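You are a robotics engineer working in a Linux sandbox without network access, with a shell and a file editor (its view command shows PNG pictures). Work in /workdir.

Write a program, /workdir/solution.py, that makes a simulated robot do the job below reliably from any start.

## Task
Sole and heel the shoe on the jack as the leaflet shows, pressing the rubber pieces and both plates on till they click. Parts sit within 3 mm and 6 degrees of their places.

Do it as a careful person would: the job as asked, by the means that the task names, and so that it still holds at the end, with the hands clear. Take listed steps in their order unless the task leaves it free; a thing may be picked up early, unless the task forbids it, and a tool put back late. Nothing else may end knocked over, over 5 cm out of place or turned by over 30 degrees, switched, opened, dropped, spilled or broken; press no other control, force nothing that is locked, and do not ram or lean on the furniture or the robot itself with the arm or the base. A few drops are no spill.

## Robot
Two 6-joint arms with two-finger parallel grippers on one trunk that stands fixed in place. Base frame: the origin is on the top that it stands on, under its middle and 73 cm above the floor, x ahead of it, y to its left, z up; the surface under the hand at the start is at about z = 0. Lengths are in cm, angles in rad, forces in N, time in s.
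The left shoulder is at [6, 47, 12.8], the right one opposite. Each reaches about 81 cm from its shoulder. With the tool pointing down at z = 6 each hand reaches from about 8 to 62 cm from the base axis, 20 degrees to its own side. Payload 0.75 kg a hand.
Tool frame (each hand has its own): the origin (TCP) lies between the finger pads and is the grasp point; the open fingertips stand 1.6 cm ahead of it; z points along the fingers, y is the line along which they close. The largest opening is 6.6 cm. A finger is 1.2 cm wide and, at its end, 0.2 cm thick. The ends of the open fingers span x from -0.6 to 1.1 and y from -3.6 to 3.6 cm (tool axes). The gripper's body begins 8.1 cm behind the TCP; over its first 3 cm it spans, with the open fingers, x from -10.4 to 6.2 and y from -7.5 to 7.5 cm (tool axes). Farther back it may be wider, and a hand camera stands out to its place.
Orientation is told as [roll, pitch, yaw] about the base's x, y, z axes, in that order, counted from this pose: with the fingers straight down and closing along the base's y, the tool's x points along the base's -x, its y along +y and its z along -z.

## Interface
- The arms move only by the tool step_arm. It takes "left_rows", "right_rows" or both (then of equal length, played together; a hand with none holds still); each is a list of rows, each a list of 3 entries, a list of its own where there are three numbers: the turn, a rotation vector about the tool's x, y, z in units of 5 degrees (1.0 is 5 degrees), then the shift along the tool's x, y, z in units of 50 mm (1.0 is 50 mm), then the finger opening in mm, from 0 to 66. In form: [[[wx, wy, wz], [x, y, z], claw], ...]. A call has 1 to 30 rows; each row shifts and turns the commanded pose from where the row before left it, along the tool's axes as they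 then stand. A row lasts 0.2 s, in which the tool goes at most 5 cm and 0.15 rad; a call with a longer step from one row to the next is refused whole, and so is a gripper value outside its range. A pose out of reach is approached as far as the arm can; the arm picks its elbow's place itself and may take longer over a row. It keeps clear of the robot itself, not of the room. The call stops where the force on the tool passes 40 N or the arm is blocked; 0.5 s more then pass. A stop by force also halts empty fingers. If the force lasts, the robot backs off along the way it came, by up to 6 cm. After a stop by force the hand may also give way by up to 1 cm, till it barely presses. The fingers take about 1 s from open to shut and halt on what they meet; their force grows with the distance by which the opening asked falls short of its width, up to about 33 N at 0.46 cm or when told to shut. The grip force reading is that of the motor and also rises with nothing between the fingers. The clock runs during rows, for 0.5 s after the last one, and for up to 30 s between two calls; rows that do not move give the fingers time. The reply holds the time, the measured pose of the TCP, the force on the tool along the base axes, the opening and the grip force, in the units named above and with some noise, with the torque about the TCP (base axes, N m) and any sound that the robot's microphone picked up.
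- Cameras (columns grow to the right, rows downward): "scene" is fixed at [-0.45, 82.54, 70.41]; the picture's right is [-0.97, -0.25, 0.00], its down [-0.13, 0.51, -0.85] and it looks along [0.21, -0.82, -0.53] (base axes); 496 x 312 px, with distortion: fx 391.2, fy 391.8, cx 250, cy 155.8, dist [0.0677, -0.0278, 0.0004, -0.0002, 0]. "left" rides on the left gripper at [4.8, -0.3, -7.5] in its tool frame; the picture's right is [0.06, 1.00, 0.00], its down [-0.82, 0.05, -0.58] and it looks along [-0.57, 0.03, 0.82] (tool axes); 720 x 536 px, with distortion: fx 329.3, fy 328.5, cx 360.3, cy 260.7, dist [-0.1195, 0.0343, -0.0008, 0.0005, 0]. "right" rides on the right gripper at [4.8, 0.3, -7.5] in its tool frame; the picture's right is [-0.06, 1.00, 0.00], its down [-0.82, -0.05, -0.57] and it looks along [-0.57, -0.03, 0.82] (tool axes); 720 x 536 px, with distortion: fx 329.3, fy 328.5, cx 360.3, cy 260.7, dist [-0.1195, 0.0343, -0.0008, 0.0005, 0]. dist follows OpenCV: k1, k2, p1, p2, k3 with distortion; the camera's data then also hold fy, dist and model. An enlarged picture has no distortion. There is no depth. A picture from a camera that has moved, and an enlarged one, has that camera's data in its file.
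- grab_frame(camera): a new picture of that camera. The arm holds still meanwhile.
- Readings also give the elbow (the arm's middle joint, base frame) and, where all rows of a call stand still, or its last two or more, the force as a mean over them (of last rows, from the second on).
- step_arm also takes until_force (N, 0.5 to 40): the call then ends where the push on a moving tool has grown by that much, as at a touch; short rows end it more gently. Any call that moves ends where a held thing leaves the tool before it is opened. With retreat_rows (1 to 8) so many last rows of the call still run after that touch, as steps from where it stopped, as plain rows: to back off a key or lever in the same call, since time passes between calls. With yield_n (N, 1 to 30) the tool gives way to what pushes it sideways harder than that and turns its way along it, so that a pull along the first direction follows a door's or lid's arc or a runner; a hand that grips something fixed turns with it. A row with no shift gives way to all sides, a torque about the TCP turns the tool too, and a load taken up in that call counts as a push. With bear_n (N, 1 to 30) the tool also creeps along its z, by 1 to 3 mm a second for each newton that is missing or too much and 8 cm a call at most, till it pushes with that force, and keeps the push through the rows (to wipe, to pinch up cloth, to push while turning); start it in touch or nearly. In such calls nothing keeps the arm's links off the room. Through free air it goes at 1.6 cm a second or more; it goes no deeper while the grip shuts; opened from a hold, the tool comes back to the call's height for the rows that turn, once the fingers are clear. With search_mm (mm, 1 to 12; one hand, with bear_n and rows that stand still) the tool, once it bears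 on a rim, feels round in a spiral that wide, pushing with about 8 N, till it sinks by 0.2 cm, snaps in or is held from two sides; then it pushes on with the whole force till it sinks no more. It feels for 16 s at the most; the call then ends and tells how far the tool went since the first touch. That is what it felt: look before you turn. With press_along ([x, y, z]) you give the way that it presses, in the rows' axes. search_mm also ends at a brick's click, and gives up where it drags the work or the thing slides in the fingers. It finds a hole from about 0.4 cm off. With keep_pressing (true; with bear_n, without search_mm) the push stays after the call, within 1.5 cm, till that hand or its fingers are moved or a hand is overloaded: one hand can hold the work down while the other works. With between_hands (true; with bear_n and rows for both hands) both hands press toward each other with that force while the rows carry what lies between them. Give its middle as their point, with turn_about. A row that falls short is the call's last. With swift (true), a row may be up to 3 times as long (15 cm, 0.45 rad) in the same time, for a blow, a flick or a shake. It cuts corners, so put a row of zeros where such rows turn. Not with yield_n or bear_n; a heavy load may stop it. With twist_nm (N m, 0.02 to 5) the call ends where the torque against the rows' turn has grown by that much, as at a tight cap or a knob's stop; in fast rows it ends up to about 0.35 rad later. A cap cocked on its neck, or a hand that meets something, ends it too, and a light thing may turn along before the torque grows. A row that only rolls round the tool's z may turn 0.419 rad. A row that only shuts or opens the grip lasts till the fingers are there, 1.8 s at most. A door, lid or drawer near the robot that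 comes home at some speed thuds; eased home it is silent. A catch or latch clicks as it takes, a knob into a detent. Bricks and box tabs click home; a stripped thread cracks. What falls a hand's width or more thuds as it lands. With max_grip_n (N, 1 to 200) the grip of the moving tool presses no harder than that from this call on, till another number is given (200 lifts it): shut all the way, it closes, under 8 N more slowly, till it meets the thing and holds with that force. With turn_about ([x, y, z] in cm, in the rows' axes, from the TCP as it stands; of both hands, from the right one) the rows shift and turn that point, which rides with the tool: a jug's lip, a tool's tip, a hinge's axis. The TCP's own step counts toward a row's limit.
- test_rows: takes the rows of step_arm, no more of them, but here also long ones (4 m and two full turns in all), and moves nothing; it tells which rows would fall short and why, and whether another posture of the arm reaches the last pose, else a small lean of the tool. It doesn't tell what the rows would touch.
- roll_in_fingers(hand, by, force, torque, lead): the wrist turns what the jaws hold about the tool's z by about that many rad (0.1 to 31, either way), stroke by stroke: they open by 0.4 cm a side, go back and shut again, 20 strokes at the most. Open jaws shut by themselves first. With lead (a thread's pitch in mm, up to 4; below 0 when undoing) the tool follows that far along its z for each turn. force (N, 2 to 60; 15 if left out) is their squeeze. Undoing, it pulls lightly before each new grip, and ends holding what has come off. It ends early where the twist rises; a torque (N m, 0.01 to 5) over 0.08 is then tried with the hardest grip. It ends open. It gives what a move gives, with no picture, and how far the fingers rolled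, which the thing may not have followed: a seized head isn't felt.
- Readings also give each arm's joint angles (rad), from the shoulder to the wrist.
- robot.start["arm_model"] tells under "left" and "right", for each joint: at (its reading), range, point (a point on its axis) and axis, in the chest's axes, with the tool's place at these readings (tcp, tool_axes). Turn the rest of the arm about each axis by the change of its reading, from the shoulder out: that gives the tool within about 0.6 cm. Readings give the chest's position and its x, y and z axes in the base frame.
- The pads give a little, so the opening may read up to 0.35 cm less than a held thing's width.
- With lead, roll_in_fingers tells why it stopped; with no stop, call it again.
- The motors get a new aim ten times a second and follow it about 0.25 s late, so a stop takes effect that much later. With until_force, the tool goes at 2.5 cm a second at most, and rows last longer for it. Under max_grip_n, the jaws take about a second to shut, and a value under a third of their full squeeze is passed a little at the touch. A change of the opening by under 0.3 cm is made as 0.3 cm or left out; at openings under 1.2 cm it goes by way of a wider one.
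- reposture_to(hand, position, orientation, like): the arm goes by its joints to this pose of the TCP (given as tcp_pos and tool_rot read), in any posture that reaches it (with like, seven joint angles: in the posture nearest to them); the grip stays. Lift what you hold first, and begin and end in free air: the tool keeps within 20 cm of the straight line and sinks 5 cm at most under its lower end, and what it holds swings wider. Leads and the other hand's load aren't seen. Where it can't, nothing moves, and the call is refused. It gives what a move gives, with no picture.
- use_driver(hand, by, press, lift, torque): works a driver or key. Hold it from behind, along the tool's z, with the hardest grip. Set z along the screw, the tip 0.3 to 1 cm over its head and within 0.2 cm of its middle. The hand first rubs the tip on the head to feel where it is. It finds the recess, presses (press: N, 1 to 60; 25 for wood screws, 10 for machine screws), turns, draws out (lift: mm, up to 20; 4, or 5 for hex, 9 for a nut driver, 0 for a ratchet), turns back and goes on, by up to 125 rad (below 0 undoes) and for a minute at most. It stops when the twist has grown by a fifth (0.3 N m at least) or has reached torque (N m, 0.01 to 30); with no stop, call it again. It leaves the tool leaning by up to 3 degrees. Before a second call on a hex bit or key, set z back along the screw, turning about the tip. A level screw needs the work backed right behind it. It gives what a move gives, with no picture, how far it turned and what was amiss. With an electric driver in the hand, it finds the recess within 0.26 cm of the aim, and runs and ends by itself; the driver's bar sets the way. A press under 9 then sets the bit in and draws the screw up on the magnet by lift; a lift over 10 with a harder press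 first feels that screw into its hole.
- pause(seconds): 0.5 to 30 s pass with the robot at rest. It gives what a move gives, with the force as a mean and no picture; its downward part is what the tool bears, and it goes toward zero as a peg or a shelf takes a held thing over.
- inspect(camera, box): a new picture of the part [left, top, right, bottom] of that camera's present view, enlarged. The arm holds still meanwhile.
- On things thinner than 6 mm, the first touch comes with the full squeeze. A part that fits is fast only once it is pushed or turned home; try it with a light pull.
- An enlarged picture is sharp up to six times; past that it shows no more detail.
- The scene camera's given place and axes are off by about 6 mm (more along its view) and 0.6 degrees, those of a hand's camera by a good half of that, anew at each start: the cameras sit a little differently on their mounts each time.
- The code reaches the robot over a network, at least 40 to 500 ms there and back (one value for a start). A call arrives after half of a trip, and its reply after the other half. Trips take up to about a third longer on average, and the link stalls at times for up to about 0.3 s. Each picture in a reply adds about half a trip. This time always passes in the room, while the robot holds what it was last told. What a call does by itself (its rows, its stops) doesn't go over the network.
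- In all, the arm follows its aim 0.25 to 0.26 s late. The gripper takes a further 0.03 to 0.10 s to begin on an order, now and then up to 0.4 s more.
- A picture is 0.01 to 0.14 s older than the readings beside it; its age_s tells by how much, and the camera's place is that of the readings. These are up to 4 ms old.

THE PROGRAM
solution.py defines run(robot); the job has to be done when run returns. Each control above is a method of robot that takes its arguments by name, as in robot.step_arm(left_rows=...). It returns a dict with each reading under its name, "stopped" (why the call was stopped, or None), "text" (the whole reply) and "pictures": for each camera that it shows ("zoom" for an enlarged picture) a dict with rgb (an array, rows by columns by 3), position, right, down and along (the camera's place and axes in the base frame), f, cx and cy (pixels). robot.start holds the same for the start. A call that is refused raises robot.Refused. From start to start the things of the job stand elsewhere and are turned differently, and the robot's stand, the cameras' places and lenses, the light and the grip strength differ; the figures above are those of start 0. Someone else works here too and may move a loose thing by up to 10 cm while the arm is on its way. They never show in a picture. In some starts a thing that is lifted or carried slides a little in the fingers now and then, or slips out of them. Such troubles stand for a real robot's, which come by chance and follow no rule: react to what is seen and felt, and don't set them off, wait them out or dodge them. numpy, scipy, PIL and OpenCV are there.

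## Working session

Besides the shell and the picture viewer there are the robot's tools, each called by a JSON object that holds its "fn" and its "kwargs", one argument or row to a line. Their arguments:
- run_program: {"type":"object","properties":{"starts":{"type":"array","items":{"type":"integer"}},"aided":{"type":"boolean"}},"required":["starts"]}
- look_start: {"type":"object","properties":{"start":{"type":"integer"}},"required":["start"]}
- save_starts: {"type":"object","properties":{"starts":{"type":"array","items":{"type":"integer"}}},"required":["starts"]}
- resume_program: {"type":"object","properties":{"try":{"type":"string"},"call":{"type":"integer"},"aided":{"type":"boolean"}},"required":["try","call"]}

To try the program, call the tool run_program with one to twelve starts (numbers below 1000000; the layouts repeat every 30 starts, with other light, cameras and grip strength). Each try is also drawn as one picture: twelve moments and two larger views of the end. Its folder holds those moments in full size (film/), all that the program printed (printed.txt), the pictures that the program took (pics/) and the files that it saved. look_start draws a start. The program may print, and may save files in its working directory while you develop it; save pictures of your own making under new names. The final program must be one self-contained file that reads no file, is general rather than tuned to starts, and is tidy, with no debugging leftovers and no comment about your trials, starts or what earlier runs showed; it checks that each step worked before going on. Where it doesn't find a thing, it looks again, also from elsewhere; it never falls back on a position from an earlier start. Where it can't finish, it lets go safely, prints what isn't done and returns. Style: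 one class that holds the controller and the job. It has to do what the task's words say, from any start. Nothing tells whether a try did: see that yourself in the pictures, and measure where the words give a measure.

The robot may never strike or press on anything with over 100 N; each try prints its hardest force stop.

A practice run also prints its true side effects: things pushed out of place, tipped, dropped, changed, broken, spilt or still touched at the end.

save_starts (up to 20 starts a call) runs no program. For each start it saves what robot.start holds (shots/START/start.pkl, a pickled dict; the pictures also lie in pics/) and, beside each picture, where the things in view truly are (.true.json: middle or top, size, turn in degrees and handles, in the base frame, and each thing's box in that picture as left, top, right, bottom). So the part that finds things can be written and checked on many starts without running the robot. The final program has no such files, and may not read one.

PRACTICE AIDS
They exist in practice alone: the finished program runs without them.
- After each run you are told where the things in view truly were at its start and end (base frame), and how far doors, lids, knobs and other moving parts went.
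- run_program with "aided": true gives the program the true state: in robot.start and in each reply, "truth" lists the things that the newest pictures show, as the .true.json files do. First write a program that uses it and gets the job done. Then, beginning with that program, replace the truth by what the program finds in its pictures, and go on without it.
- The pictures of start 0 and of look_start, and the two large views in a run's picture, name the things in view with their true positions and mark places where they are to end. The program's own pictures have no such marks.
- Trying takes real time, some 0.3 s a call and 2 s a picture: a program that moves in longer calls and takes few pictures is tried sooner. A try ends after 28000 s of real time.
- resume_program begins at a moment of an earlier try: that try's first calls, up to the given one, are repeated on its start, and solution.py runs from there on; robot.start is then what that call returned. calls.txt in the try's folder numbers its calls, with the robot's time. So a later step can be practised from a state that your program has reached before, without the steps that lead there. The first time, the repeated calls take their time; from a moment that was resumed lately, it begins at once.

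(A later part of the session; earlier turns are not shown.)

```bash
cd /workdir; sed -n 160,200p src/d_control.py; cat src/e_job.py; cat src/x_first.py
```

```text
        def raised(q, height):
            tool = self.corrected(arm.side, q, arm.errors)
            inward = unit((shoulder(arm.side) - tool[:3, 3]) * [1, 1, 0]) * (norm(tool[:3, 3] - shoulder(arm.side)) > 45)
            via = self.joints_for(arm, shift(*0.3 * max(height - 4, 0) * inward + [0, 0, height]) @ tool)
            via[[3, 5]] = np.where(np.abs(via - q) > 2, q, via)[[3, 5]]
            return np.clip(via, LOWEST, HIGHEST)

        def length(way):
            return sum(norm((b - a) * [40, 40, 25, 15, 20, 15]) for a, b in zip(way, way[1:]))

        @functools.cache
        def shortfall(start, end):
            """How much room is lacking on one leg; the need for it grows with the distance from both ends."""
            worst = 0.0
            for q in np.linspace(start, end, int(length(np.array([start, end])) / 2.5) + 2)[1:]:
                place = self.corrected(arm.side, q, arm.errors)[:3, 3]
                need = min([2.5] + [room - 0.3 + 0.2 * norm(place - tip) for room, tip in zip(rooms, places)])
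                worst = max(worst, need - self.clearance(arm, q, blocks, held=arm.held))
                if worst >= least:
                    break
            return worst

        def climbs(q):
            foot = [q] + self.way_out(arm, q, blocks)
            return [[q]] + [foot + [raised(foot[-1], height)] for height in (3, 7, 13, 20, 27)]

        def overhead(waist, roll):
            return np.r_[waist, -0.45, 1.45, 0, 1.7, roll]

        middle = (arm.q + goal) / 2
        crossings = [[], [overhead(middle[0], middle[5])]]
        crossings += [[overhead(waist, arm.q[5]), overhead(waist, goal[5])] for waist in (middle[0], middle[0] / 2, 0)]
        ways = [up + over + down[::-1] for up, down, over in itertools.product(climbs(arm.q), climbs(goal), crossings)]
        best, least = None, 2.0
        for way in sorted(ways, key=length):
            legs = list(zip(map(tuple, way), map(tuple, way[1:])))
            if all(shortfall(*leg) < least for leg in legs):
                best, least = way, max(shortfall(*leg) for leg in legs)
            if least == 0:
                break
        self.say("      route", len(best or []), "%.2f" % least)

    # ------------------------------------------------------------------------ finding the things

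    def go_look(self, arm, target, distance, headings=None, aslant=0.0):
        """Bring a hand's camera to look at a point; false if it cannot get there."""
        self.park(self.other(arm))
        q = self.vantage(arm, np.array(target, float), distance, headings, aslant)
        if q is not None:
            self.grip(arm, OPEN)
            self.travel(arm, q)
        return q is not None

    def find_leaflet(self):
        stands = [shift(x, -22) @ turn(z=yaw) for x in np.arange(45, 69, 3) for yaw in np.arange(-2.0, -1.1, 0.14)]
        for y in (-26, -12, -38):
            if self.go_look(self.right, (46, y, 9), 42, (0.0,), 0.8):
                view = self.photo(self.right)
                guesses = sweep(view, LEAFLET, [stand @ LEAFLET_FACE for stand in stands], (26, 0.5), (0.0,), 5)
                best = max((fit(view, LEAFLET, guess, [0.01, 0.01, 0.1, 2.5, 2.5, 0.3], 1.5) for guess in guesses),
                           key=lambda result: result.support * min(result.seen, 0.6))
                self.say("leaflet", best.support, best.seen, (best.pose @ inv(LEAFLET_FACE))[:3, 3], np.degrees(turn_of(best.pose @ inv(LEAFLET_FACE))))
                if best.support > 0.55 and best.seen > 0.3:
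                    self.furniture["leaflet"] = [block(best.pose, (-21.5, -14.5, -10), (21.5, 14.5, 0.5))]
                    self.screens.append(carry(best.pose, LEAFLET.rim))
                    return

    def table_view(self, arm, around=None):
        """A picture in which the shoe, its jack and the leaflet are blanked out."""
        view = self.photo(arm, around)
        top = carry(self.shoe @ SHOE.seat, SHOE.rim[::4])
        for screen in self.screens + [np.vstack([top, top * [1, 1, 0] + [0, 0, 1.5]])]:
            if carry(inv(view.pose), screen)[:, 2].min() > 1:
                hide(view, cv2.convexHull(project(view, screen).astype(np.float32))[:, 0], 3)
        return view

    def survey(self, spots):
        """Look down at some places of the table, and keep what may be parts as hints."""
        views = []
        for spot in spots:
            for arm in self.arms if spot[1] > 0 else self.arms[::-1]:
                if self.go_look(arm, (*spot, 1.0), 34, (0.0, np.pi)):
                    views.append((spot, self.table_view(arm)))
                    break
        grid = np.array([(x, y, 0.0) for x in range(8, 50, 2) for y in range(-56, 58, 2)])
        for arm in self.arms:
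            tones = [tone(pixels_at(view.image, project(view, grid))[in_sight(view, grid), 0])
                     for _, view in views if view.arm is arm]
            if arm.table is None and tones:
                arm.table = np.median(np.vstack(tones), axis=0)
        kinds = {thing.part.name: thing.part for thing in self.things if not thing.done}
        for spot, view in views:
            view.table = view.arm.table
            for part in kinds.values():
                self.hints += [Record(part=part, pose=result.pose, merit=result.merit)
                               for result in search(view, part, [shift(*spot, 1.2)], (22, 22)) if result.merit > 0.35]
        self.assign()
        return views

    def assign(self):
        """Give each thing that is missing the best hint that no other thing accounts for."""
        def accounts_for(thing, hint):
            inner = carry(hint.pose, hint.part.inner)
            if thing.part.name == hint.part.name and hint.part is not OUTSOLE:
                return norm(thing.pose[:2, 3] - hint.pose[:2, 3]) < 2.5 or under(thing.part, thing.pose, inner).mean() > 0.3
            return under(thing.part, thing.pose, inner, 0.3).mean() > 0.7 and (hint.merit < 0.7 or hint.part.colour is thing.part.colour)

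        for hint in sorted(self.hints, key=lambda hint: -hint.merit - 0.3 * (hint.part is OUTSOLE)):
            known = [thing for thing in self.things if thing.pose is not None]
            wanted = [thing for thing in self.things if thing.pose is None and thing.part.name == hint.part.name]
            if wanted and not any(accounts_for(thing, hint) for thing in known):
                wanted[0].pose, wanted[0].view = hint.pose, None
                self.say("assign", hint.part.name, "%.2f" % hint.merit, hint.pose[:3, 3], "%.0f" % np.degrees(slant(hint.pose)))

    def find_boards(self, views):
        """The boards that the parts lie on, with their posts, are things to keep clear of."""
        results = [result for spot, view in views for result in search(view, BOARD, [shift(*spot)], (22, 22))]
        boards = []
        for result in sorted(results, key=lambda result: -result.merit):
            if result.merit > 0.45 and all(norm(result.pose[:3, 3] - board[:3, 3]) > 17.5 for board in boards):
                boards.append(shift(z=-result.pose[2, 3]) @ upright(result.pose))
                self.say("board", result.merit, result.pose[:3, 3])
        self.furniture["boards"] = [block(board, (-14, -9, 0), (14, 9, BOARD.thick)) for board in boards[:2]]
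        for board in boards[:2]:
            ways = [board, board @ turn(z=np.pi)]
            fits = [[fit(view, POSTS, way, [0.01, 0.01, 0.03, 0.3, 0.3, 0.2], 0.5) for _, view in views] for way in ways]
            merits = [sum(one.support * one.seen for one in way) / (0.3 + sum(one.seen for one in way)) for way in fits]
            self.say("posts", merits)
            if max(merits) > 0.3:
                self.furniture["posts"] += [block(ways[np.argmax(merits)], (a, b, 0), (c, d, top))
                                            for a, b, c, d, top in SOLE_POSTS]



import sys; sys.path.insert(0,'/workdir')
import hook,traceback
def run(robot):
    c=hook.wrap(Cobbler,globals())(robot);c.upto=11
    try:
        if not c.resumed: c.get_ready()
        else: c.upto=11;exec(c.extra)
        for t in c.things[:c.upto]:
            if not t.done: c.fit_on(t)
        c.checkpoint('end')
        c.recover();[c.park(a) for a in c.arms]
        print('finished')
    except Exception: hook.log(traceback.format_exc());print('failed',[t.part.name for t in c.things if not t.done][:1])
    finally: c.save()
```

```bash
cd /workdir; sed -n 1,300p src/e_job2.py
```

```text
    def forget(self, thing):
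        """A thing is not, or no longer, where it was thought to be."""
        self.hints = [hint for hint in self.hints if hint.part.name != thing.part.name
                      or norm(hint.pose[:2, 3] - thing.pose[:2, 3]) > 2.5]
        thing.last, thing.pose, thing.view = thing.pose, None, None

    def look_at(self, target, distance, aslant=0.0):
        """Bring the camera of whichever hand gets there to look at a point; gives that arm, or None."""
        for arm in self.arms if target[1] > 0 else self.arms[::-1]:
            if self.go_look(arm, target, distance, None, aslant):
                return arm
        return None

    def seek_on_shoe(self, thing):
        """Look whether a thing that was lost over the shoe lies on it."""
        part, seat = thing.part, self.shoe @ self.seat_of(thing.part)
        arm = self.look_at(seat[:3, 3], 14 + part.size, 0.25)
        if arm is not None:
            view = self.photo(arm, carry(seat, part.rim + 5 * unit(part.rim * [1, 1, 0])))
            guesses = [(seat, 1.5), (shift(z=1.0) @ seat, 5.0), (shift(*thing.last[:2, 3] - seat[:2, 3], 2.2) @ seat, 5.0)]
            best = max((recognise(view, part, guess, half) for guess, half in guesses), key=lambda result: result.merit)
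            self.say("on shoe", view.n, "merit %.2f colour %.2f" % (best.merit, best.colour), (inv(seat) @ best.pose)[:3, 3])
            # The bare shoe has the outsole's shape and colour, but it shows the shank.
            shank = judge(view, SHANK, self.shoe @ SHANK.seat, [0.01] * 3 + [0.2] * 3, 0.3)
            bare = part is OUTSOLE and shank.colour > 0.3 and under(part, best.pose, [shank.pose[:3, 3]])[0]
            if best.merit > 0.55 and best.colour > 0.3 and best.pose[2, 3] > seat[2, 3] - 2 and not bare:
                absorb(thing, view, best)

    def seek(self, thing):
        """Look for a thing until there is a hint of it: first about where it last was, then all over."""
        if thing.pose is not None:
            return
        spots = SPOTS[6:] + SPOTS[:6]
        if thing.last is not None:
            x, y, z = thing.last[:3, 3]
            if z > SEAT_HEIGHT - 2 and gaps(self.furniture["shoe"], np.array([[x, y, SEAT_HEIGHT]]))[0] < 4:
                self.seek_on_shoe(thing)
                x, y, _ = carry(self.shoe, carry(inv(self.shoe), (x, y, 0)) * [1, 0, 0])
                near = [carry(shift(x, y) @ turn(z=turn_of(self.shoe)[2]), (0, side, 0))[:2] for side in (12, -11)]
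            else:
                near = [(x, y)]
            spots = near + sorted(spots, key=lambda spot: norm(np.subtract(spot, (x, y))))
        for spot in spots:
            if thing.pose is not None:
                return
            self.survey([spot])
        if thing.pose is None:
            raise Missing(f"the {thing.part.name} was not found")

    def examine(self, arm, thing, half):
        """Measure a loose thing from where the hand is; false if it is not seen there."""
        part = thing.part
        around = carry(thing.pose, part.rim + half * unit(part.rim * [1, 1, 0]))
        view = self.photo(arm, around) if thing.pose[2, 3] > SEAT_HEIGHT - 3 else self.table_view(arm, around)
        result = recognise(view, part, thing.pose, half)
        self.say("examine", view.n, part.name, "merit %.2f sup %.2f seen %.2f" % (result.merit, result.support, result.seen), result.pose[:3, 3], "slant %.1f" % np.degrees(slant(result.pose)))
        if result.merit > 0.45:
            absorb(thing, view, result)
            thing.support = result.support
        return result.merit > 0.45

    # ------------------------------------------------------------------------ planning how to hold a thing

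    def seat_of(self, part):
        """A part's place in the shoe frame; one with pegs follows the layer that has the holes for them."""
        if not part.pegs:
            return part.seat
        base, _ = footing(self.layers, part)
        return base.pose @ inv(base.part.seat) @ part.seat

    def efforts(self, holds, pose, blocks=None, among=True, inertia=0.0):
        """What each hold of a part at this pose costs each arm; infinite where it cannot be had.

        Given blocks, the room for the hand counts too, and only the holds marked in among are looked at.
        inertia is the cost of moving the joints there.
        """
        tools = pose @ holds.tool
        costs = []
        for arm in self.arms:
            q, above = self.joints_for(arm, tools), self.joints_for(arm, shift(z=3) @ tools)
            possible = in_range(q, 0.08) & in_range(above, 0.06) & (tools[:, 2, 2] < -0.55)
            costs.append(np.where(possible, strain(above) + inertia * norm(above - arm.q, axis=1), np.inf))
        costs = np.where(among, costs, np.inf)
        for side, k in np.argwhere(np.isfinite(costs)) if blocks else ():
            arm, opening = self.arms[side], min(holds.width[k] + 1.0, OPEN)
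            sunk = max(-gaps([TABLE] + self.furniture["boards"], tools[None, k, :3, 3])[0], 0)
            way = [pose @ holds.gate[k] @ shift(z=-4), shift(z=0.45 + sunk) @ tools[k]]
            way += [shift(z=0.45 + sunk) @ pose @ holds.gate[k]] * bool((holds.gate[k] != holds.tool[k]).any())
            room = min(self.clearance(arm, self.joints_for(arm, tool), blocks, opening, slack=0.8) for tool in way)
            costs[side, k] += 2 * max(1.2 - room, 0) if room > 0.85 else np.inf
        return costs

    def waysides(self, thing, blocks):
        """Places to put a thing down: its pose when let go, its pose at rest, and whether it is dragged there.

        A thing that lies on its side or face is let go at such a slant that it falls the right way up.
        """
        part = thing.part
        body = np.vstack([part.rim[::4], part.inner])
        hindrance = min(gaps(blocks, carry(shift(z=0.6) @ thing.pose, body)).min(), 0.0)
        for distance, way in itertools.product((2.5, 5), np.arange(8) * np.pi / 4):
            pose = shift(distance * np.cos(way), distance * np.sin(way)) @ thing.pose
            if part is OUTSOLE and gaps(blocks, carry(shift(z=0.6) @ pose, body)).min() >= hindrance:
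                yield pose, pose, True
        slants = [np.eye(4)]
        if min(slant(thing.pose @ twin) for twin in part.twins) > 1.1:
            slants = [turn(*sign * np.array(axis)) for axis in ((0.95, 0), (1.3, 0), (0, 1.3)) for sign in (1, -1)]
        lowered = [shift(z=part.pegs - carry(lie, part.rim)[:, 2].min()) @ lie for lie in [part.lies[0]] + [
            lean @ part.lies[0] for lean in slants]]
        others = [entry for entry in blocks if entry is not TABLE]
        for x, y, yaw in itertools.product(range(13, 48, 4), range(-40, 41, 4), np.arange(12) * np.pi / 6):
            place = shift(x, y) @ turn(z=yaw)
            points = carry(place @ lowered[0], body)
            if points[:, 0].min() > 7 and gaps(others, points).min() > 1.2 + 2 * (len(slants) > 1):
                for lie, twin in itertools.product(lowered[1:], part.twins[:2]):
                    yield place @ lie @ twin, place @ lowered[0], False

    def plan(self, thing, aside=False):
        """The best arm and hold to bring a thing to its seat, or else to a place on the way; None if there is none.

        With aside, the thing is only to be got out of the way.
        """
        part, holds = thing.part, thing.holds
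        blocks = [TABLE] + self.standing(thing)
        start = holds.cost + self.efforts(holds, thing.pose, blocks, holds.up @ thing.pose[2, :3] > 0.55, 0.04)
        if np.isinf(start).all():
            return None
        seats = [self.seat_of(part) @ twin for twin in part.twins]
        ends = np.array([self.efforts(holds, self.shoe @ seat, blocks, holds.firm & (holds.up @ seat[2, :3] > 0.9))
                         for seat in seats])

        def choice(costs, **more):
            side, k = np.unravel_index(costs.argmin(), costs.shape)
            return Record(arm=self.arms[side], tool=holds.tool[k], gate=holds.gate[k], width=holds.width[k],
                          up=holds.up[k], cost=costs.min(), **more)

        best = min((choice(start + end, seat=seat) for seat, end in zip(seats, ends)), key=lambda plan: plan.cost)
        best.cost = np.inf if aside else best.cost
        onward = holds.cost + ends.min(axis=0)

        def by_way_of(release, rest, dragged, blocks=None):
            first = start + self.efforts(holds, release, blocks, np.isfinite(start) & (holds.firm | dragged))
            second = onward + self.efforts(holds, rest, blocks, np.isfinite(onward) & (holds.up @ rest[2, :3] > 0.55))
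            return choice(0.5 * first + second.min() + DETOUR + 0.005 * norm(rest[:3, 3] - thing.pose[:3, 3]),
                          seat=None, goal=release, dragged=dragged)

        if best.cost > DETOUR + 0.3:
            ways = [way for way in self.waysides(thing, blocks) if not aside or norm(way[1][:3, 3] - thing.pose[:3, 3]) > 12]
            for least, k in sorted((by_way_of(*way).cost, k) for k, way in enumerate(ways))[:150]:
                if least > best.cost - 0.1:
                    break
                best = min(best, by_way_of(*ways[k], blocks), key=lambda plan: plan.cost)
        return best if np.isfinite(best.cost) else None

    # ------------------------------------------------------------------------ taking a thing

    def approach(self, thing, aside):
        """Hover over a thing and measure it from two sides; gives the plan to take it, or None."""
        plan = self.plan(thing, aside)
        if plan is None:
            arm = self.look_at(thing.pose[:3, 3], 14 + thing.part.size, 0.3)
            if arm is not None and self.examine(arm, thing, 2.5):
                plan = self.plan(thing, aside)
            elif not self.neighbours(thing):
                self.forget(thing)
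                raise Halt(f"the {thing.part.name} is not where it was")
        for _ in range(3):
            if plan is None:
                break
            arm, before = plan.arm, thing.pose @ plan.tool
            self.say("plan", thing.part.name, arm.name, "cost %.2f" % plan.cost, "tilt %.0f" % np.degrees(np.arccos(-(plan.up @ plan.tool[:3, 2]))), plan.tool[:3, 3], "w %.2f" % plan.width, "" if plan.seat is not None else ("via", plan.goal[:3, 3], plan.dragged))
            self.park(self.other(arm))
            arm.opening = OPEN
            blocks, seen = self.blocks(arm), 0
            for side in (2.2, -2.2):
                for share, back in ((1, 5), (1, 8), (0, 5), (0, 8)):
                    q = self.joints_for(arm, before @ shift(0, side * share, -back))
                    if in_range(q) and self.clearance(arm, q, blocks, OPEN) > 1.0:
                        self.travel(arm, q)
                        seen += self.examine(arm, thing, 1.0 if seen else 2.5)
                        break
            if not seen:
                self.forget(thing)
                raise Halt(f"the {thing.part.name} is not where it was")
            plan = self.plan(thing, aside)
            if plan is not None and plan.arm is arm and norm(turn_of(inv(before) @ thing.pose @ plan.tool)) < 0.6:
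                break
        return plan

    def neighbours(self, thing):
        """The loose things that lie on or against this one, the nearest first."""
        rim = carry(thing.pose, thing.part.rim[::3])
        shares = [(under(other.part, other.pose, rim, 1.0).mean(), other) for other in self.things
                  if other is not thing and other.pose is not None and not other.done]
        return [other for share, other in sorted(shares, key=lambda entry: -entry[0]) if share > 0.1]

    def pick(self, thing, plan):
        arm, part = plan.arm, thing.part

        def over(height):
            return thing.pose @ shift(*height * plan.up) @ plan.gate

        arm.opening = min(plan.width + 1.0, OPEN)
        self.travel(arm, self.joints_for(arm, over(part.thick + 1.0)))
        before = thing.pose
        if not self.examine(arm, thing, 1.0) or departure(part, thing.pose, before) > 1.5:
            raise Halt(f"the {part.name} has moved")
        thing.pose = min((thing.pose @ twin for twin in part.twins), key=lambda pose: norm(pose - before))
        pivot = over(0)[:3, 3]
        self.settle(arm, over(part.thick + 0.4), pivot, [0.015] * 3 + [0.08, 0.08, 0.3])
        short = self.lower(arm, over(0), True)
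        if short < -0.12:
            self.settle(arm, over(0), pivot, [0.03] * 3 + [0.12, 0.12, 0.07], 3)
        astride = short < part.thick - part.bite
        if astride and part.gate is not None:
            self.glide(arm, thing.pose @ plan.tool, 0.6, rest=1, learn=False)
            self.settle(arm, thing.pose @ plan.tool, pivot, [0.04] * 3 + [0.25, 0.25, 0.1], 3)
        tool = self.tool(arm)
        self.say("at part", twist_between(tool, thing.pose @ plan.tool, pivot), arm.force)
        if astride:
            self.grip(arm, 0.0)
        self.say("gripped", arm.gap, plan.width, twist_between(self.tool(arm), tool, pivot), arm.force)
        if arm.opening > 0 or not max(plan.width - 0.85, 0.1) < arm.gap < plan.width + 0.35:
            thing.view = None
            raise Halt(f"the fingers missed the {part.name}")
        # The closing fingers centre the part and set its sides along their pads.
        pinch = inv(tool) @ thing.pose @ plan.tool
        pinch = shift(pinch[0, 3], 0, pinch[2, 3]) @ turn(y=turn_of(pinch)[1])
        arm.held = Record(thing=thing, part=part, pose=pinch @ inv(plan.tool), width=plan.width, gap=arm.gap,
                          origin=thing.pose, taken=self.tool(arm))
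        self.forget(thing)
        lift = 1.0 if plan.seat is None and plan.dragged else 3.3
        self.glide(arm, shift(*lift * unit(thing.last[:3, :3] @ plan.up + [0, 0, 1])) @ self.tool(arm))

    def put_down(self, arm, tool, dragged=False):
        """Set the held thing on the table, with the tool at this pose."""
        if dragged:
            self.glide(arm, shift(z=1.0) @ tool)
        else:
            self.travel(arm, self.joints_for(arm, shift(z=2.5) @ tool))
        self.lower(arm, shift(z=0.1) @ tool)

    def let_go(self, arm):
        opening = arm.held.width + 0.55
        thing = self.lose(arm)
        thing.pose = thing.last
        self.grip(arm, opening)
        self.glide(arm, shift(z=1.5) @ self.tool(arm), 1.5)
        arm.opening = OPEN
        self.glide(arm, shift(z=2.5) @ self.tool(arm), 2.0)

    # ------------------------------------------------------------------------ setting it on the shoe

    def check_hold(self, view):
        """Measure how the held part sits in the fingers, where it may have slid or drooped."""
        arm, held = view.arm, view.arm.held
        own = Record(**{**vars(view), "pose": arm.mount})
        shape = squeezed(held.part, min((arm.gap + 0.09) / held.width, 1.0)) if held.part.soft else held.part
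        best = judge(own, shape, held.pose, [0.008, 0.08, 0.03, 0.15, 0.03, 0.04], 0.15)
        if best.support < 0.78:
            spread = [0.02, 0.06, 0.05, 0.3, 0.05, 0.15]
            moves = [turn(y=droop) for droop in np.arange(-0.75, 0.76, 0.6 / max(held.part.size, 6))]
            moves += [shift(x=slide) for slide in np.arange(-1.5, 1.6, 0.3)]
            fits = [judge(own, shape, move @ held.pose, spread, 0.25) for move in moves]
            other = polish(own, shape, max(fits, key=lambda result: result.merit), spread)
            best = other if other.support > best.support + 0.05 else best
        self.say("hold", view.n, "sup %.2f seen %.2f" % (best.support, best.seen), twist_between(held.pose, best.pose, np.zeros(3)))
        if best.support < 0.5:
            raise Halt(f"the {held.part.name} cannot be made out in the fingers")
        held.pose = best.pose

    def check_shoe(self, view, part, leeway):
        """Measure the shoe by the layer that a part is to rest on; false if too little of that is seen.

        The layer has play on the pins, so where those are in sight they tell how it lies on them.
        """
        base, model = footing(self.layers, part)
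        result = fit(view, model, upright(self.shoe) @ base.pose, [0.002, 0.002, 0.05 * leeway] + [leeway] * 3, 0.1 + 0.6 * leeway)
        self.say("shoe", view.n, "sup %.2f seen %.2f" % (result.support, result.seen), twist_between(self.shoe @ base.pose, result.pose, carry(self.shoe, part.seat[:3, 3])))
        if result.support < 0.55 or result.seen < 0.15:
            return False
        shoe = result.pose @ inv(base.pose)
        if base.part is not SHOE and not part.pegs:
            middle = part.places.mean(axis=0)
            guess = shift(*carry(shoe, middle) - carry(self.shoe, middle)) @ self.shoe
            pins = fit(view, pins_for(part), guess, [0.0005] * 3 + [0.05, 0.05, 0.005], 0.15)
            self.say("   pins", "sup %.2f seen %.2f" % (pins.support, pins.seen), twist_between(shoe, pins.pose, carry(shoe, middle)))
            if pins.support > 0.6 and pins.seen > 0.7:
                shoe, base.pose = pins.pose, inv(pins.pose) @ result.pose
        self.shoe = shoe
        return True

    def photo_of_seat(self, arm, seat):
        """A picture of the held part and its seat, by which the hold is measured."""
        part = arm.held.part
        place = carry(self.shoe @ seat, part.rim + 2.0 * unit(part.rim * [1, 1, 0]))
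        view = self.photo(arm, np.vstack([place, carry(self.tool(arm) @ arm.held.pose, part.rim)]))
        self.check_hold(view)
        hide_part(view, part, view.tool @ arm.held.pose)
        return view
```

```bash
cd /workdir; sed -n 300,600p src/e_job2.py
```

```text
        return view

    def look_out(self, arm, seat):
        """Measure the held part and the shoe from where the one does not hide the other, then move over the seat."""
        part, blocks, found = arm.held.part, self.blocks(arm), []
        base, model = footing(self.layers, part)
        shape = sketch(pins=pins_for(part).pins, pieces=[(model, base.pose)])
        points, _, weight = edges(shape, seat[:3, 3] + [0, 0, 12], 300.0)
        weight = weight * np.exp(-np.square(norm(points - seat[:3, 3], axis=1) / (2 + part.size)))
        for x, y, z in itertools.product((-6, -3, 0, 3, 6), (-7, -3.5, 0, 3.5, 7), (0, 3)):
            tool = self.shoe @ shift(x, y, part.entry + 1.7 + z) @ seat @ inv(arm.held.pose)
            q = self.joints_for(arm, tool)
            if in_range(q, 0.03):
                seen = in_sight(self.imagine(arm, tool), carry(self.shoe, points)) @ weight / weight.sum()
                found.append((0.035 * norm([x, y, z]) - seen, q))
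        postures = (q for _, q in sorted(found, key=lambda entry: entry[0])
                    if self.clearance(arm, q, blocks, held=arm.held) > 1.0)
        for q in itertools.islice(postures, 4):
            self.travel(arm, q)
            if self.check_shoe(self.photo_of_seat(arm, seat), part, 0.3):
                self.glide(arm, self.over(arm, seat, part.entry + 1.4), 2.5)
                return
        raise Halt("the shoe was not seen")

    def over(self, arm, seat, height):
        """The tool's pose that brings the held part so high over a seat."""
        tool = self.shoe @ shift(z=height) @ seat @ inv(arm.held.pose)
        if not in_range(self.joints_for(arm, tool), -0.03):
            raise Halt(f"the {arm.held.part.name} cannot be brought to its place as it is held")
        return tool

    def hover(self, arm, seat, height):
        """Bring the held part over a seat, and measure both again until the part has stopped sliding."""
        for _ in range(3):
            self.glide(arm, self.over(arm, seat, height), rest=1)
            before = arm.held.pose
            self.check_shoe(self.photo_of_seat(arm, seat), arm.held.part, 0.04)
            if departure(arm.held.part, arm.held.pose, before) < 0.4:
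                return

    def drop_in(self, arm, seat):
        """Hold a part just over its hollow, true to a fraction of a millimetre."""
        part = arm.held.part
        self.look_out(arm, seat)
        self.hover(arm, seat, part.thick + 0.5)
        tips = carry(seat @ inv(arm.held.pose), [(-0.5, 0, 0), (0.5, 0, 0)])
        height = 0.1 + max(part.thick, (rise(tips[:, 0]) - tips[:, 2]).max())
        miss = self.settle(arm, self.over(arm, seat, height), carry(self.shoe, seat[:3, 3]),
                           [0.02, 0.02, 0.04 / part.size, 0.035, 0.035, 0.08])
        self.say("drop", height, miss)

    def thread(self, arm, seat):
        """Lower the held part onto its pins, or its pegs into their holes, trying a little aside where they miss."""
        part, entry = arm.held.part, arm.held.part.entry
        places = carry(seat @ inv(part.seat), part.places)
        tolerance = [0.02, 0.02, 0.004 if part is OUTSOLE else 0.02, 0.05, 0.05, 0.15]
        for attempt, aside in enumerate(ASIDES):
            if attempt % 4 == 0:
                self.look_out(arm, seat)
            trial = shift(*aside) @ seat
            self.hover(arm, trial, entry + 0.45)
            pivot = carry(self.shoe, places.mean(axis=0) + [0, 0, entry])
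            miss = self.settle(arm, self.over(arm, trial, entry + 0.3), pivot, tolerance, 6)
            self.lower(arm, self.over(arm, trial, max(entry - 0.7, -0.08)))
            view = self.photo_of_seat(arm, seat)
            left = carry(inv(self.shoe) @ view.tool @ arm.held.pose @ inv(seat), places) - places
            self.say("thread", aside, "miss %.1f entry %.2f" % (miss, entry), left.ravel())
            if left[:, 2].max() < entry - 0.2 and np.abs(left[:, :2]).max() < 0.5 and np.ptp(left[:, 2]) < 0.6:
                break
            self.glide(arm, shift(z=entry + 1.0 - left[:, 2].min()) @ self.tool(arm), learn=False)
        else:
            raise Halt(f"the {part.name} did not go onto its pins")
        if entry > 0.7:
            guided = shift(*left.mean(axis=0)[:2] / 2) @ seat
            if part is OUTSOLE:
                self.glide(arm, self.over(arm, guided, 1.5), learn=False)
                self.photo_of_seat(arm, seat)
                self.settle(arm, self.over(arm, guided, 1.35), pivot, [0.02, 0.01, 0.003, 0.1, 0.1, 0.2], 4)
            self.lower(arm, self.over(arm, guided, 0.1))
        self.relax(arm)

    # ------------------------------------------------------------------------ making it sit

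    def astray(self, thing):
        """How far a thing is from its seat."""
        return departure(thing.part, thing.pose, self.shoe @ self.seat_of(thing.part))

    def inspect_seat(self, arm, thing):
        """Measure how a part lies at its seat, against the shoe in the same picture."""
        part, seat = thing.part, self.shoe @ self.seat_of(thing.part)
        view = self.photo(arm, carry(seat, part.rim + 2.5 * unit(part.rim * [1, 1, 0])))
        spread = [0.02] * 3 + [0.25, 0.25, 0.1]
        shape = Record(**{**vars(part), "thick": 0.0}) if part.sunk else part
        top = shift(z=part.thick - shape.thick)
        result = polish(view, shape, judge(view, shape, seat @ top, spread, 0.3), spread)
        self.say("seat", view.n, part.name, "sup %.2f merit %.2f colour %.2f" % (result.support, result.merit, result.colour))
        if result.support < 0.55 or result.colour < (0.3 if part.sunk else 0.15):
            self.forget(thing)
            raise Halt(f"the {part.name} is not in its seat")
        thing.pose, thing.view = result.pose @ inv(top), None
        hide_part(view, part, thing.pose)
        self.check_shoe(view, part, 0.15)
        self.say("   lies", twist_between(self.shoe @ self.seat_of(part), thing.pose, seat[:3, 3]), "astray %.2f" % self.astray(thing))

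    def poise(self, thing, touches):
        """Bring the best placed hand over a part in its seat, and look at the part from there.

        touches are sets of holds that correspond one by one. Gives the arm and, for each set,
        the tool's pose in the shoe frame.
        """
        seat = self.seat_of(thing.part)
        blocks = [TABLE] + self.standing(thing)
        costs = sum(holds.cost + self.efforts(holds, self.shoe @ seat, blocks, holds.up[:, 2] > 0.8, 0.15) for holds in touches)
        side, k = np.unravel_index(costs.argmin(), costs.shape)
        if np.isinf(costs.min()):
            raise Halt(f"the {thing.part.name} cannot be reached in its seat")
        arm, tools = self.arms[side], [seat @ holds.tool[k] for holds in touches]
        self.say("poise", arm.name, "cost %.2f" % costs.min(), tools[0][:3, 2])
        self.park(self.other(arm))
        arm.opening = OPEN
        self.travel(arm, self.joints_for(arm, self.shoe @ shift(z=3.0) @ tools[0]))
        self.inspect_seat(arm, thing)
        return arm, tools

    def comb(self, thing):
        """Shut the fingers gently just over a seated part's face, which pushes home an edge that stands proud.

        Where they catch the part by both sides, they ease it toward its middle. True once they pass freely.
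        """
        part = thing.part
        touches = [holds_of(part, [line], part.thick + 0.14, np.arange(-0.48, 0.5, 0.12)) for line in part.combs]
        arm, tools = self.poise(thing, touches)
        opening, free = min(touches[0].width[0] + 1.6, OPEN), 0
        for tool in itertools.islice(itertools.cycle(tools), 8):
            arm.opening = opening
            self.glide(arm, self.shoe @ shift(z=0.9) @ tool, 1.5, rest=1)
            self.glide(arm, self.shoe @ shift(z=0.1) @ tool, rest=1)
            miss = self.settle(arm, self.shoe @ tool, carry(self.shoe, tool[:3, 3]), [0.012, 0.04, 0.03, 0.1, 0.1, 0.05], 5)
            self.grip(arm, 0.0, max_grip_n=5)
            free = free + 1 if arm.gap < 0.5 else 0
            self.say("comb", "miss %.1f gap" % miss, arm.gap, twist_between(self.shoe @ tool, self.tool(arm), carry(self.shoe, tool[:3, 3])))
            if not free and part.sunk:
                inward = 0.25 * np.sign(part.seat[0, 3] - tool[0, 3])
                self.glide(arm, self.shoe @ shift(inward, 0, part.slope(tool[0, 3] - part.seat[0, 3]) * inward) @ tool,
                           sway=SWAY, rest=1, learn=False)
            self.grip(arm, opening if not free else arm.gap + 1.0, max_grip_n=200)
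            self.glide(arm, shift(z=0.9) @ self.tool(arm), 1.5)
            if free == len(tools):
                break
        arm.opening = OPEN
        self.glide(arm, shift(z=2.2) @ self.tool(arm), 2.0)
        self.inspect_seat(arm, thing)
        return free == len(tools)

    def press(self, thing):
        """Press a part with the shut fingertips, harder step by step and at one spot after another; true if it clicks."""
        part, touches = thing.part, []
        for spot in part.press:
            holds = holds_of(part, [(*spot, k * np.pi / 4) for k in range(4)], part.thick, np.arange(-0.24, 0.25, 0.12))
            holds.tool[:, :2, 3] = spot - part.seat[:2, 3]
            holds.gate, holds.cost, holds.width = holds.tool, 1 + holds.tool[:, 2, 2], 0 * holds.width
            touches.append(holds)
        arm, tools = self.poise(thing, touches)
        self.grip(arm, 0.0)
        for tool, deepest in zip(self.shoe @ tools, (3.0, 4.2, 4.2)):
            self.glide(arm, shift(z=0.9) @ tool, rest=1)
            self.settle(arm, shift(z=0.8) @ tool, tool[:3, 3], [0.03] * 3 + [0.12, 0.12, 0.3])
            for depth in np.arange(0.2, deepest + 0.1, 0.4):
                moved = self.glide(arm, shift(z=-depth) @ tool, 0.4, learn=False)
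                self.say("press", depth, twist_between(tool, self.tool(arm), tool[:3, 3]), arm.force)
                if self.clicked or not moved or norm(self.tool(arm)[:2, 3] - tool[:2, 3]) > 0.8:
                    break
            self.glide(arm, shift(z=1.5) @ tool, 1.5, learn=False)
            if self.clicked:
                break
        arm.opening = OPEN
        self.glide(arm, shift(z=2.0) @ self.tool(arm), 2.0)
        if not self.clicked:
            self.inspect_seat(arm, thing)
        return self.clicked

    def make_fast(self, arm, thing):
        """Finish a part that lies at its seat; true if it then sits as it should."""
        part = thing.part
        if part.press:
            return self.clicked or self.press(thing)
        if part.sunk:
            return self.comb(thing)
        if arm is not None:
            self.inspect_seat(arm, thing)
        if part.combs and self.astray(thing) > 0.35:
            self.comb(thing)
        return self.astray(thing) <= 0.35

    # ------------------------------------------------------------------------ the job

    def move(self, thing, aside=False):
        """Bring a thing one stage on: to its seat, to where it can be better taken, or out of the way.

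        Where another thing lies on it, that one is moved instead. Gives the arm that did it.
        """
        plan = self.approach(thing, aside)
        if not aside and (plan is None or thing.support < 0.72) and thing.pose[2, 3] < SEAT_HEIGHT - 3:
            for other in self.neighbours(thing):
                return self.move(other, True)
        if plan is None:
            raise Halt(f"there is no hold on the {thing.part.name}")
        # A hold that comes to nothing is less likely to be chosen the next time.
        thing.holds.cost += 0.2 * np.exp(-np.square(thing.holds.tool - plan.tool).sum(axis=(1, 2)))
        self.pick(thing, plan)
        if plan.seat is None:
            self.put_down(plan.arm, plan.goal @ plan.tool, plan.dragged)
        else:
            (self.drop_in if thing.part.sunk else self.thread)(plan.arm, plan.seat)
        self.let_go(plan.arm)
        return plan.arm

    def recover(self):
        """After a halt: put back what is still held, open the hands and lift them clear."""
        for arm in self.arms:
            try:
                if arm.held is not None:
                    self.glide(arm, shift(z=3) @ self.tool(arm))
                    back = arm.held.origin @ inv(arm.held.pose)
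                    self.put_down(arm, back if in_range(self.joints_for(arm, back)) else arm.held.taken)
                    self.let_go(arm)
            except Halt as why:
                self.say("recover", why)
                if arm.held is not None:
                    self.lose(arm)
            try:
                if self.clearance(arm, arm.q, self.blocks(arm)) < 2.5:
                    self.grip(arm, arm.gap + 1.0 if arm.opening == 0 else arm.opening, max_grip_n=200)
                    self.glide(arm, shift(z=3) @ self.tool(arm))
                self.grip(arm, OPEN, max_grip_n=200)
            except Halt as why:
                self.say("recover", why)

    def fit_on(self, thing):
        """Bring a thing to its seat and make it sit, going again from wherever a mishap leaves it."""
        part, unseated, trouble = thing.part, False, None
        self.clicked = False
        for _ in range(14):
            if part.press and self.clicked:
                break
            try:
                self.seek(thing)
                arm = None
                if unseated or self.astray(thing) > 1.2:
                    arm, unseated = self.move(thing), False
                if self.astray(thing) <= 1.2:
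                    if self.make_fast(arm, thing):
                        break
                    unseated = not part.sunk
                    raise Halt(f"the {part.name} does not sit")
            except Halt as why:
                self.say("HALT", why)
                trouble = why
                self.recover()
                if isinstance(why, Missing):
                    self.uncover(why)
        else:
            raise Halt(str(trouble))
        seat = self.seat_of(part)
        thing.done, thing.pose = True, self.shoe @ seat
        if not part.sunk:
            self.layers.append(Record(part=part, pose=seat))

    def uncover(self, why):
        """Only the outsole is large enough to hide a thing; move it once, or else give up."""
        outsole = self.things[LEAFLET_ORDER.index(OUTSOLE)]
        if outsole.done or outsole.pose is None or self.uncovered:
            raise why
        self.uncovered = True
        self.move(outsole, True)

    def get_ready(self):
        self.find_shoe()
        self.learn_arms()
        self.find_leaflet()
        self.find_boards(self.survey(SPOTS[:6]))

    def work(self):
        try:
            self.get_ready()
            for thing in self.things:
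                self.fit_on(thing)
        except Halt as why:
            left = ", ".join(thing.part.name for thing in self.things if not thing.done)
            print(f"Stopped because {why}. Not fitted: {left}.")
        else:
            print("All parts are on the shoe, and the rubber pieces and plates have clicked.")
        self.recover()
        for arm in self.arms:
            try:
                self.park(arm)
            except Halt as why:
                print(f"Not parked: {why}.")
```

```bash
cd /workdir; cat src/b_shapes.py
```

```text
# ---------------------------------------------------------------------------- the shoe and its parts
# Shoe frame: origin under the middle of the shoe at the height of the heel seat, x to the toe.

SEAT_HEIGHT = 13.25
STATIONS = -12.5 * np.cos(np.arange(25) * np.pi / 24)
INNER_SIDE = [-0.4, -0.92, -1.6, -2.21, -2.71, -3.03, -3.095, -3.055, -2.905, -2.65, -2.46, -2.66, -3.085,
              -3.62, -4.18, -4.48, -4.51, -4.465, -4.3, -3.89, -3.33, -2.7, -2.05, -1.41, -0.97]
OUTER_SIDE = [0.41, 0.915, 1.595, 2.205, 2.695, 3.01, 3.075, 3.04, 2.99, 3.01, 3.115, 3.42, 3.755,
              4.1, 4.42, 4.51, 4.33, 4.1, 3.735, 3.14, 2.42, 1.66, 0.93, 0.24, -0.21]
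HEEL_PINS = [(-9.997, -0.004), (-7.367, -0.004)]
TOE_PINS = [(10.618, 0.758), (10.618, -1.635)]
PAD_HOLES = [(3.54, -0.04), (7.73, -0.04)]
BRASS_HOLES = [(-10.946, 1.295), (-10.946, -1.303)]
PIN_RADIUS, PIN_TIP, HEEL_PIN_TOP, TOE_PIN_TOP = 0.19, 0.115, 3.08, 2.72


def rise(x):
    """Height of the bare shoe over its heel seat."""
    return np.interp(x, [-5.24, -3.975, 0.25, 1.52], [0.0, 0.185, 1.62, 1.805])


def sole_outline(end=12.5):
    x = np.r_[STATIONS[STATIONS < end], end]
    return np.vstack([np.c_[x, np.interp(x, STATIONS, INNER_SIDE)],
                      np.c_[x, np.interp(x, STATIONS, OUTER_SIDE)][::-1]])


def rounded(middle, half_length, half_width, corner, steps=1, rear=None):
    """A rectangle whose corners are cut off in so many steps along a circle."""
    points = []
    radii = (corner, rear or corner, rear or corner, corner)
    for quarter, (sign, corner) in enumerate(zip(((1, 1), (-1, 1), (-1, -1), (1, -1)), radii)):
        angle = (quarter + np.linspace(0, 1, steps + 1)) * np.pi / 2
        centre = np.multiply(sign, (half_length - corner, half_width - corner))
        points.append(centre + corner * np.c_[np.cos(angle), np.sin(angle)])
    return np.vstack(points) + middle


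def holes(places, radius=0.25):
    return [rounded(place, radius, radius, radius, 3) for place in places]


def sample(polygon, height, spacing):
    """Points along a polygon that lies on a surface, and the directions of its sides there."""
    points, along = [], []
    for start, end in zip(polygon, np.roll(polygon, -1, axis=0)):
        length = norm(end - start)
        count = int(np.ceil(length / spacing - 1e-6))
        points += [start + (end - start) * (k + 0.5) / count for k in range(count)]
        along += [unit(end - start)] * count
    points, along = np.array(points), np.array(along)
    slope = (height(points[:, 0] + 0.01 * along[:, 0]) - height(points[:, 0])) / 0.01
    return np.c_[points, height(points[:, 0])], unit(np.c_[along, slope])


def slab(name, outline, thick, level=0.0, bent=False, marks=(), places=(), spacing=0.2, **more):
    """A flat part, drawn counterclockwise in the shoe frame where it belongs.

    Its own frame lies in the middle of its underside. marks are holes or hollows in its faces.
    More may be told:
    colour   mean and spread of its tone against the table's
    lies     how it may rest on a table
    twins    the turns that leave it the same
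    grips    the lines (x, y, direction) across which it may be pinched
    gate     the x at which the fingers come down, where the grips are nearly too wide for them
    bite     the height of the fingertips over its underside
    places   where pins or pegs hold it
    entry    the height over its seat at which these engage
    pegs     the length of its own pegs
    sunk     whether it drops into a hollow
    soft     whether a pinch squeezes it
    combs    the lines across which it may stand proud after it is let go
    press    where to press it for the click
    """
    outline = np.array(outline, float)
    middle = (outline.min(axis=0) + outline.max(axis=0)) / 2
    base = rise(middle[0]) if bent else 0.0

    def height(x):
        return rise(x + middle[0]) - base if bent else np.zeros_like(x)

    def slope(x):
        return (height(x + 0.05) - height(x - 0.05)) / 0.1

    outline = outline - middle
    rim, along = sample(outline, height, spacing)
    out = unit(np.c_[along[:, 1], -along[:, 0], np.zeros(len(rim))])
    sector = np.round(np.arctan2(out[:, 1], out[:, 0]) / (np.pi / 2)).astype(int) % 4
    lines = [sample(np.array(mark) - middle, height, spacing) for mark in marks]
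    inner = np.vstack([rim[:: len(rim) // 12, :2] * [k, k - 0.15] for k in (0.4, 0.75)])
    usual = dict(pins=[], pieces=[], colour=None, shiny=False, lies=[np.eye(4)], twins=[np.eye(4)], bite=0.1,
                 entry=thick, pegs=0.0, sunk=False, soft=False, combs=[], press=[], gate=None)
    return Record(name=name, thick=thick, height=height, slope=slope, rim=rim, along=along,
                  out=out, up=unit(np.c_[-slope(rim[:, 0]), np.zeros(len(rim)), np.ones(len(rim))]),
                  weight=len(rim) / 4 / np.bincount(sector)[sector],
                  marks=np.vstack([np.zeros((0, 3))] + [points for points, _ in lines]),
                  marks_along=np.vstack([np.zeros((0, 3))] + [way for _, way in lines]),
                  inner=np.c_[inner, height(inner[:, 0]) + thick], size=norm(rim, axis=1).max(),
                  places=np.array([(x, y, level + base + height(x - middle[0])) for x, y in places]),
                  seat=shift(*middle, level + base), **{**usual, **more})


def sketch(marks=np.zeros((0, 3)), along=np.zeros((0, 3)), pins=(), pieces=()):
    """A model with no rim of its own: lines, pins as (foot, top), and (part, pose) pieces."""
    return Record(rim=None, marks=marks, marks_along=along, pins=pins, pieces=pieces)


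def squeezed(part, share):
    """A soft part as it looks when it is pinched to a share of its width."""
    narrow = [1.0, share, 1.0]
    return Record(**{**vars(part), "rim": part.rim * narrow, "marks": part.marks * narrow, "inner": part.inner * narrow})


def half_turns(thick, *axes):
    return [np.eye(4)] + [shift(z=thick / 2) @ turn(*np.pi * np.eye(3)[axis]) @ shift(z=-thick / 2) for axis in axes]


def under(part, pose, points, margin=0.0):
    """Which of some points lie within a part's outline, seen from above."""
    outline = carry(pose, part.rim)[:, :2].astype(np.float32)
    return np.array([cv2.pointPolygonTest(outline, (float(x), float(y)), True) > -margin for x, y, _ in points], bool)


def blocks_of(part, pose, depth=0.0):
    """Boxes that enclose a part, slice by slice, and what lies so deep under it."""
    x = part.rim[:, 0]
    cuts = np.linspace(x.min(), x.max(), int(np.ptp(x) / 1.8) + 2)
    found = []
    for start, end in zip(cuts, cuts[1:]):
        low, high = part.height(np.array([start, end]))
        frame = shift(start, 0, low) @ turn(y=-np.arctan2(high - low, end - start))
        across = part.rim[(x > start - 0.1) & (x < end + 0.1), 1]
        found.append(block(pose @ frame, (0, across.min(), -depth),
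                           (np.hypot(end - start, high - low), across.max(), part.thick)))
    return found


def holds_of(part, lines, bite, tilts=np.arange(-0.84, 0.85, 0.12)):
    """Every way to set the fingers astride a part across some lines, with their tips at the height of bite.

    Each has the tool's pose in the part's frame, its pose as it comes down, the width there, the normal of the
    face that is turned to the hand, a cost, and whether it is near enough to the middle to carry the part level.
    """
    found = []
    for rank, (x, y, direction) in enumerate(lines):
        frame = shift(*(x, y) - part.seat[:2, 3]) @ turn(z=direction)
        local = carry(inv(frame), part.rim)
        span = local[np.abs(local[:, 0]) < 0.5, 1]
        x, y, _ = carry(frame, (0, (span.max() + span.min()) / 2, 0))
        middle = shift(x, y, part.height(x)) @ turn(y=-np.arctan(part.slope(x))) @ turn(z=direction) @ shift(z=part.thick / 2)
        faces = [(middle @ turn(y=flip), np.ptp(span), part.thick) for flip in (0, np.pi)]
        faces += [(middle @ turn(x=roll), part.thick, 0.7) for roll in (np.pi / 2, -np.pi / 2) if np.ptp(span) < 2]
        for (face, width, depth), side, tilt in itertools.product(faces, (0, np.pi), tilts):
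            corner = shift(-0.4 * np.tanh(tilt / 0.3), 0, bite - depth / 2 + 0.5 * abs(np.sin(tilt)))
            tool = face @ turn(z=side) @ corner @ turn(y=tilt) @ DOWN
            gate = tool if part.gate is None else shift(part.gate - part.seat[0, 3] - x) @ tool
            found.append((tool, gate, width, face[:3, 2], 0.15 * rank + 1.5 * tilt**2, abs(x) < 4.5))
    return Record(**dict(zip(("tool", "gate", "width", "up", "cost", "firm"), map(np.array, zip(*found)))))


TAN = (0.13, -0.2, 0.03), (0.03, 0.06, 0.17)
BROWN = (0.16, 0.018, -0.45), (0.035, 0.035, 0.18)
BLACK = (-0.115, 0.213, -0.88), (0.03, 0.035, 0.22)
STEEL = (-0.105, 0.185, 0.15), (0.03, 0.04, 0.35)
WHITE = (-0.09, 0.15, 0.3), (0.03, 0.04, 0.2)
SHADE = np.array([0.04, -0.07, -0.55])
HEEL = dict(grips=[(-8.45, 0, 0), (-7.8, 0, 0.01)], gate=-6.1, places=HEEL_PINS)

SHOE = slab("shoe", sole_outline(), 0.0, bent=True, spacing=0.3,
            marks=[rounded((5.88, -0.062), 2.965, 2.467, 1.193), rounded((-1.863, 0.38), 4.49, 0.77, 0.0)])
SHOE.pins = [carry(inv(SHOE.seat), [(x, y, rise(x)), (x, y, top)])
             for places, top in ((HEEL_PINS, HEEL_PIN_TOP), (TOE_PINS, TOE_PIN_TOP)) for x, y in places]
SHANK = slab("steel shank", rounded((-1.863, 0.38), 4.4, 0.7, 0.29), 0.3, -0.3, bent=True, spacing=0.12,
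             colour=STEEL, shiny=True, twins=half_turns(0.3, 1),
             lies=[turn(y=0.24), turn(x=np.pi / 2) @ turn(y=0.24), turn(x=-np.pi / 2) @ turn(y=0.24)],
             grips=[(x, 0.38, 0) for x in (-1.863, -0.7, -3.0, 0.9, -4.6)], bite=-0.03,
             sunk=True, combs=[(1.3, 0.38, 0), (-4.7, 0.38, 0)])
CORK = slab("cork filler", rounded((5.88, -0.062), 2.895, 2.395, 1.19), 0.4, 1.405,
            colour=((0.21, -0.225, -0.27), (0.04, 0.05, 0.2)), twins=half_turns(0.4, 0, 1, 2),
            grips=[(5.88, -0.062, k * np.pi / 2) for k in (0, 1)] + [(5.88 + x, -0.062, 0) for x in (-1.1, 1.1)],
            sunk=True, combs=[(7.3, -0.062, 0), (4.45, -0.062, 0)])
OUTSOLE = slab("leather outsole", sole_outline(), 0.5, 0.0, bent=True, spacing=0.3,
               marks=holes(HEEL_PINS + TOE_PINS + PAD_HOLES), colour=TAN, lies=[turn(y=0.1)],
               grips=[(-3.6, 0, 0.06), (-2.7, 0, 0.03), (-5.2, 0, 0.08), (-7.2, 0, 0.03)], bite=0.05,
               places=HEEL_PINS, entry=HEEL_PIN_TOP, combs=[(11.5, -0.45, 0)])
LIFTS = [slab(f"{kind} heel lift", sole_outline(-5.38), 0.5, level, marks=holes(HEEL_PINS, 0.28), colour=colour,
              entry=HEEL_PIN_TOP - level, **HEEL)
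         for level, (kind, colour) in zip((0.5, 1.0, 1.5, 2.0), [("brown", BROWN), ("tan", TAN)] * 2)]
RUBBER = slab("rubber heel piece", sole_outline(-5.38), 0.6, 2.5, marks=holes(HEEL_PINS + BRASS_HOLES), colour=BLACK,
              soft=True, bite=0.15, entry=HEEL_PIN_TOP - 2.5, press=[(-8.68, 0), *HEEL_PINS], **HEEL)
BRASS = slab("brass heel plate", [(-12.28, 0.87), (-12.28, -0.87), (-11.95, -1.43), (-11.45, -1.95), (-10.9, -2.32),
                                  (-10.25, -2.6), (-9.65, -2.735), (-9.65, 2.735), (-10.25, 2.6), (-10.9, 2.32),
                                  (-11.45, 1.95), (-11.95, 1.43)], 0.4, 3.1, spacing=0.15,
             colour=((0.12, -0.75, 0.0), (0.1, 0.25, 0.35)), shiny=True, grips=[(-11, 0, np.pi / 2)],
             places=BRASS_HOLES, entry=0.4, pegs=0.4, press=[(-10.9, 0), *BRASS_HOLES])
PAD = slab("rubber grip pad", rounded((5.635, -0.04), 3.295, 2.69, 1.8, 4, 1.37), 0.4, 2.305, colour=BLACK, soft=True,
           grips=[(x, 0, 0) for x in (5.5, 4.4, 6.6)], places=PAD_HOLES, entry=0.45, pegs=0.45,
           press=[(5.635, -0.04), *PAD_HOLES])
TOE = slab("steel toe plate", [(9.63, -3.72), (10.45, -3.25), (11.1, -2.77), (11.55, -2.32), (11.97, -1.85),
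                               (12.345, -1.22), (12.345, 0.0), (11.97, 0.73), (11.55, 1.29), (11.1, 1.82),
                               (10.45, 2.44), (9.63, 3.035)], 0.4, 2.305, marks=holes(TOE_PINS), spacing=0.15,
           colour=STEEL, shiny=True, grips=[(11, -0.6, np.pi / 2)],
           places=TOE_PINS, entry=TOE_PIN_TOP - 2.305, press=[(10.65, -0.44), (10.65, 0.1), (10.65, -1.0)])
LEAFLET_ORDER = [SHANK, CORK, OUTSOLE, *LIFTS, RUBBER, BRASS, PAD, TOE]

# The boards' posts: corners (x, y, x, y) and height.
SOLE_POSTS = [(3.3, -6.7, 7.7, -2.3, 3.6), (-10.3, -6.05, -7.2, -2.95, 1.8), (-5.1, 4.8, -4.1, 7.2, 3.6),
              (-12.9, 4.8, -11.9, 7.2, 1.8), (-0.1, 4.7, 3.1, 7.3, 1.8), (9.3, 4.7, 12.1, 7.3, 1.8)]
BOARD = slab("board", rounded((0, 0), 14, 9, 0.0), 0.8, spacing=0.4, colour=WHITE)
POSTS = sketch(pieces=[(post, post.seat) for post in (slab("post", [(a, b), (c, b), (c, d), (a, d)], 0.0, top)
                                                      for a, b, c, d, top in SOLE_POSTS)])
LEAFLET = slab("leaflet", rounded((0, 0), 21, 14.1, 0.0), 0.0, spacing=0.7)
LEAFLET_FACE = shift(0, -4.82, 13.25) @ turn(x=np.radians(70))


def footing(layers, part):
    """Of the layers on the shoe, the one that a part is to rest on, and its model less the edges that are covered."""
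    top = max(k for k, layer in enumerate(layers) if under(layer.part, layer.pose, [part.seat[:3, 3]])[0])
    base, pose = layers[top].part, layers[top].pose
    rim, marks = np.ones(len(base.rim), bool), np.ones(len(base.marks), bool)
    for later in layers[top + 1:]:
        rim &= ~under(later.part, later.pose, carry(pose, base.rim), 0.3)
        marks &= ~under(later.part, later.pose, carry(pose, base.marks), 0.1)
    changes = dict(weight=base.weight * rim, marks=base.marks[marks], marks_along=base.marks_along[marks])
    return layers[top], Record(**{**vars(base), **changes})


def pins_for(part):
    """A model of the pins that a part goes onto, in the shoe frame."""
    return sketch(pins=[(foot, foot + [0, 0, part.entry]) for foot in part.places if not part.pegs])
```

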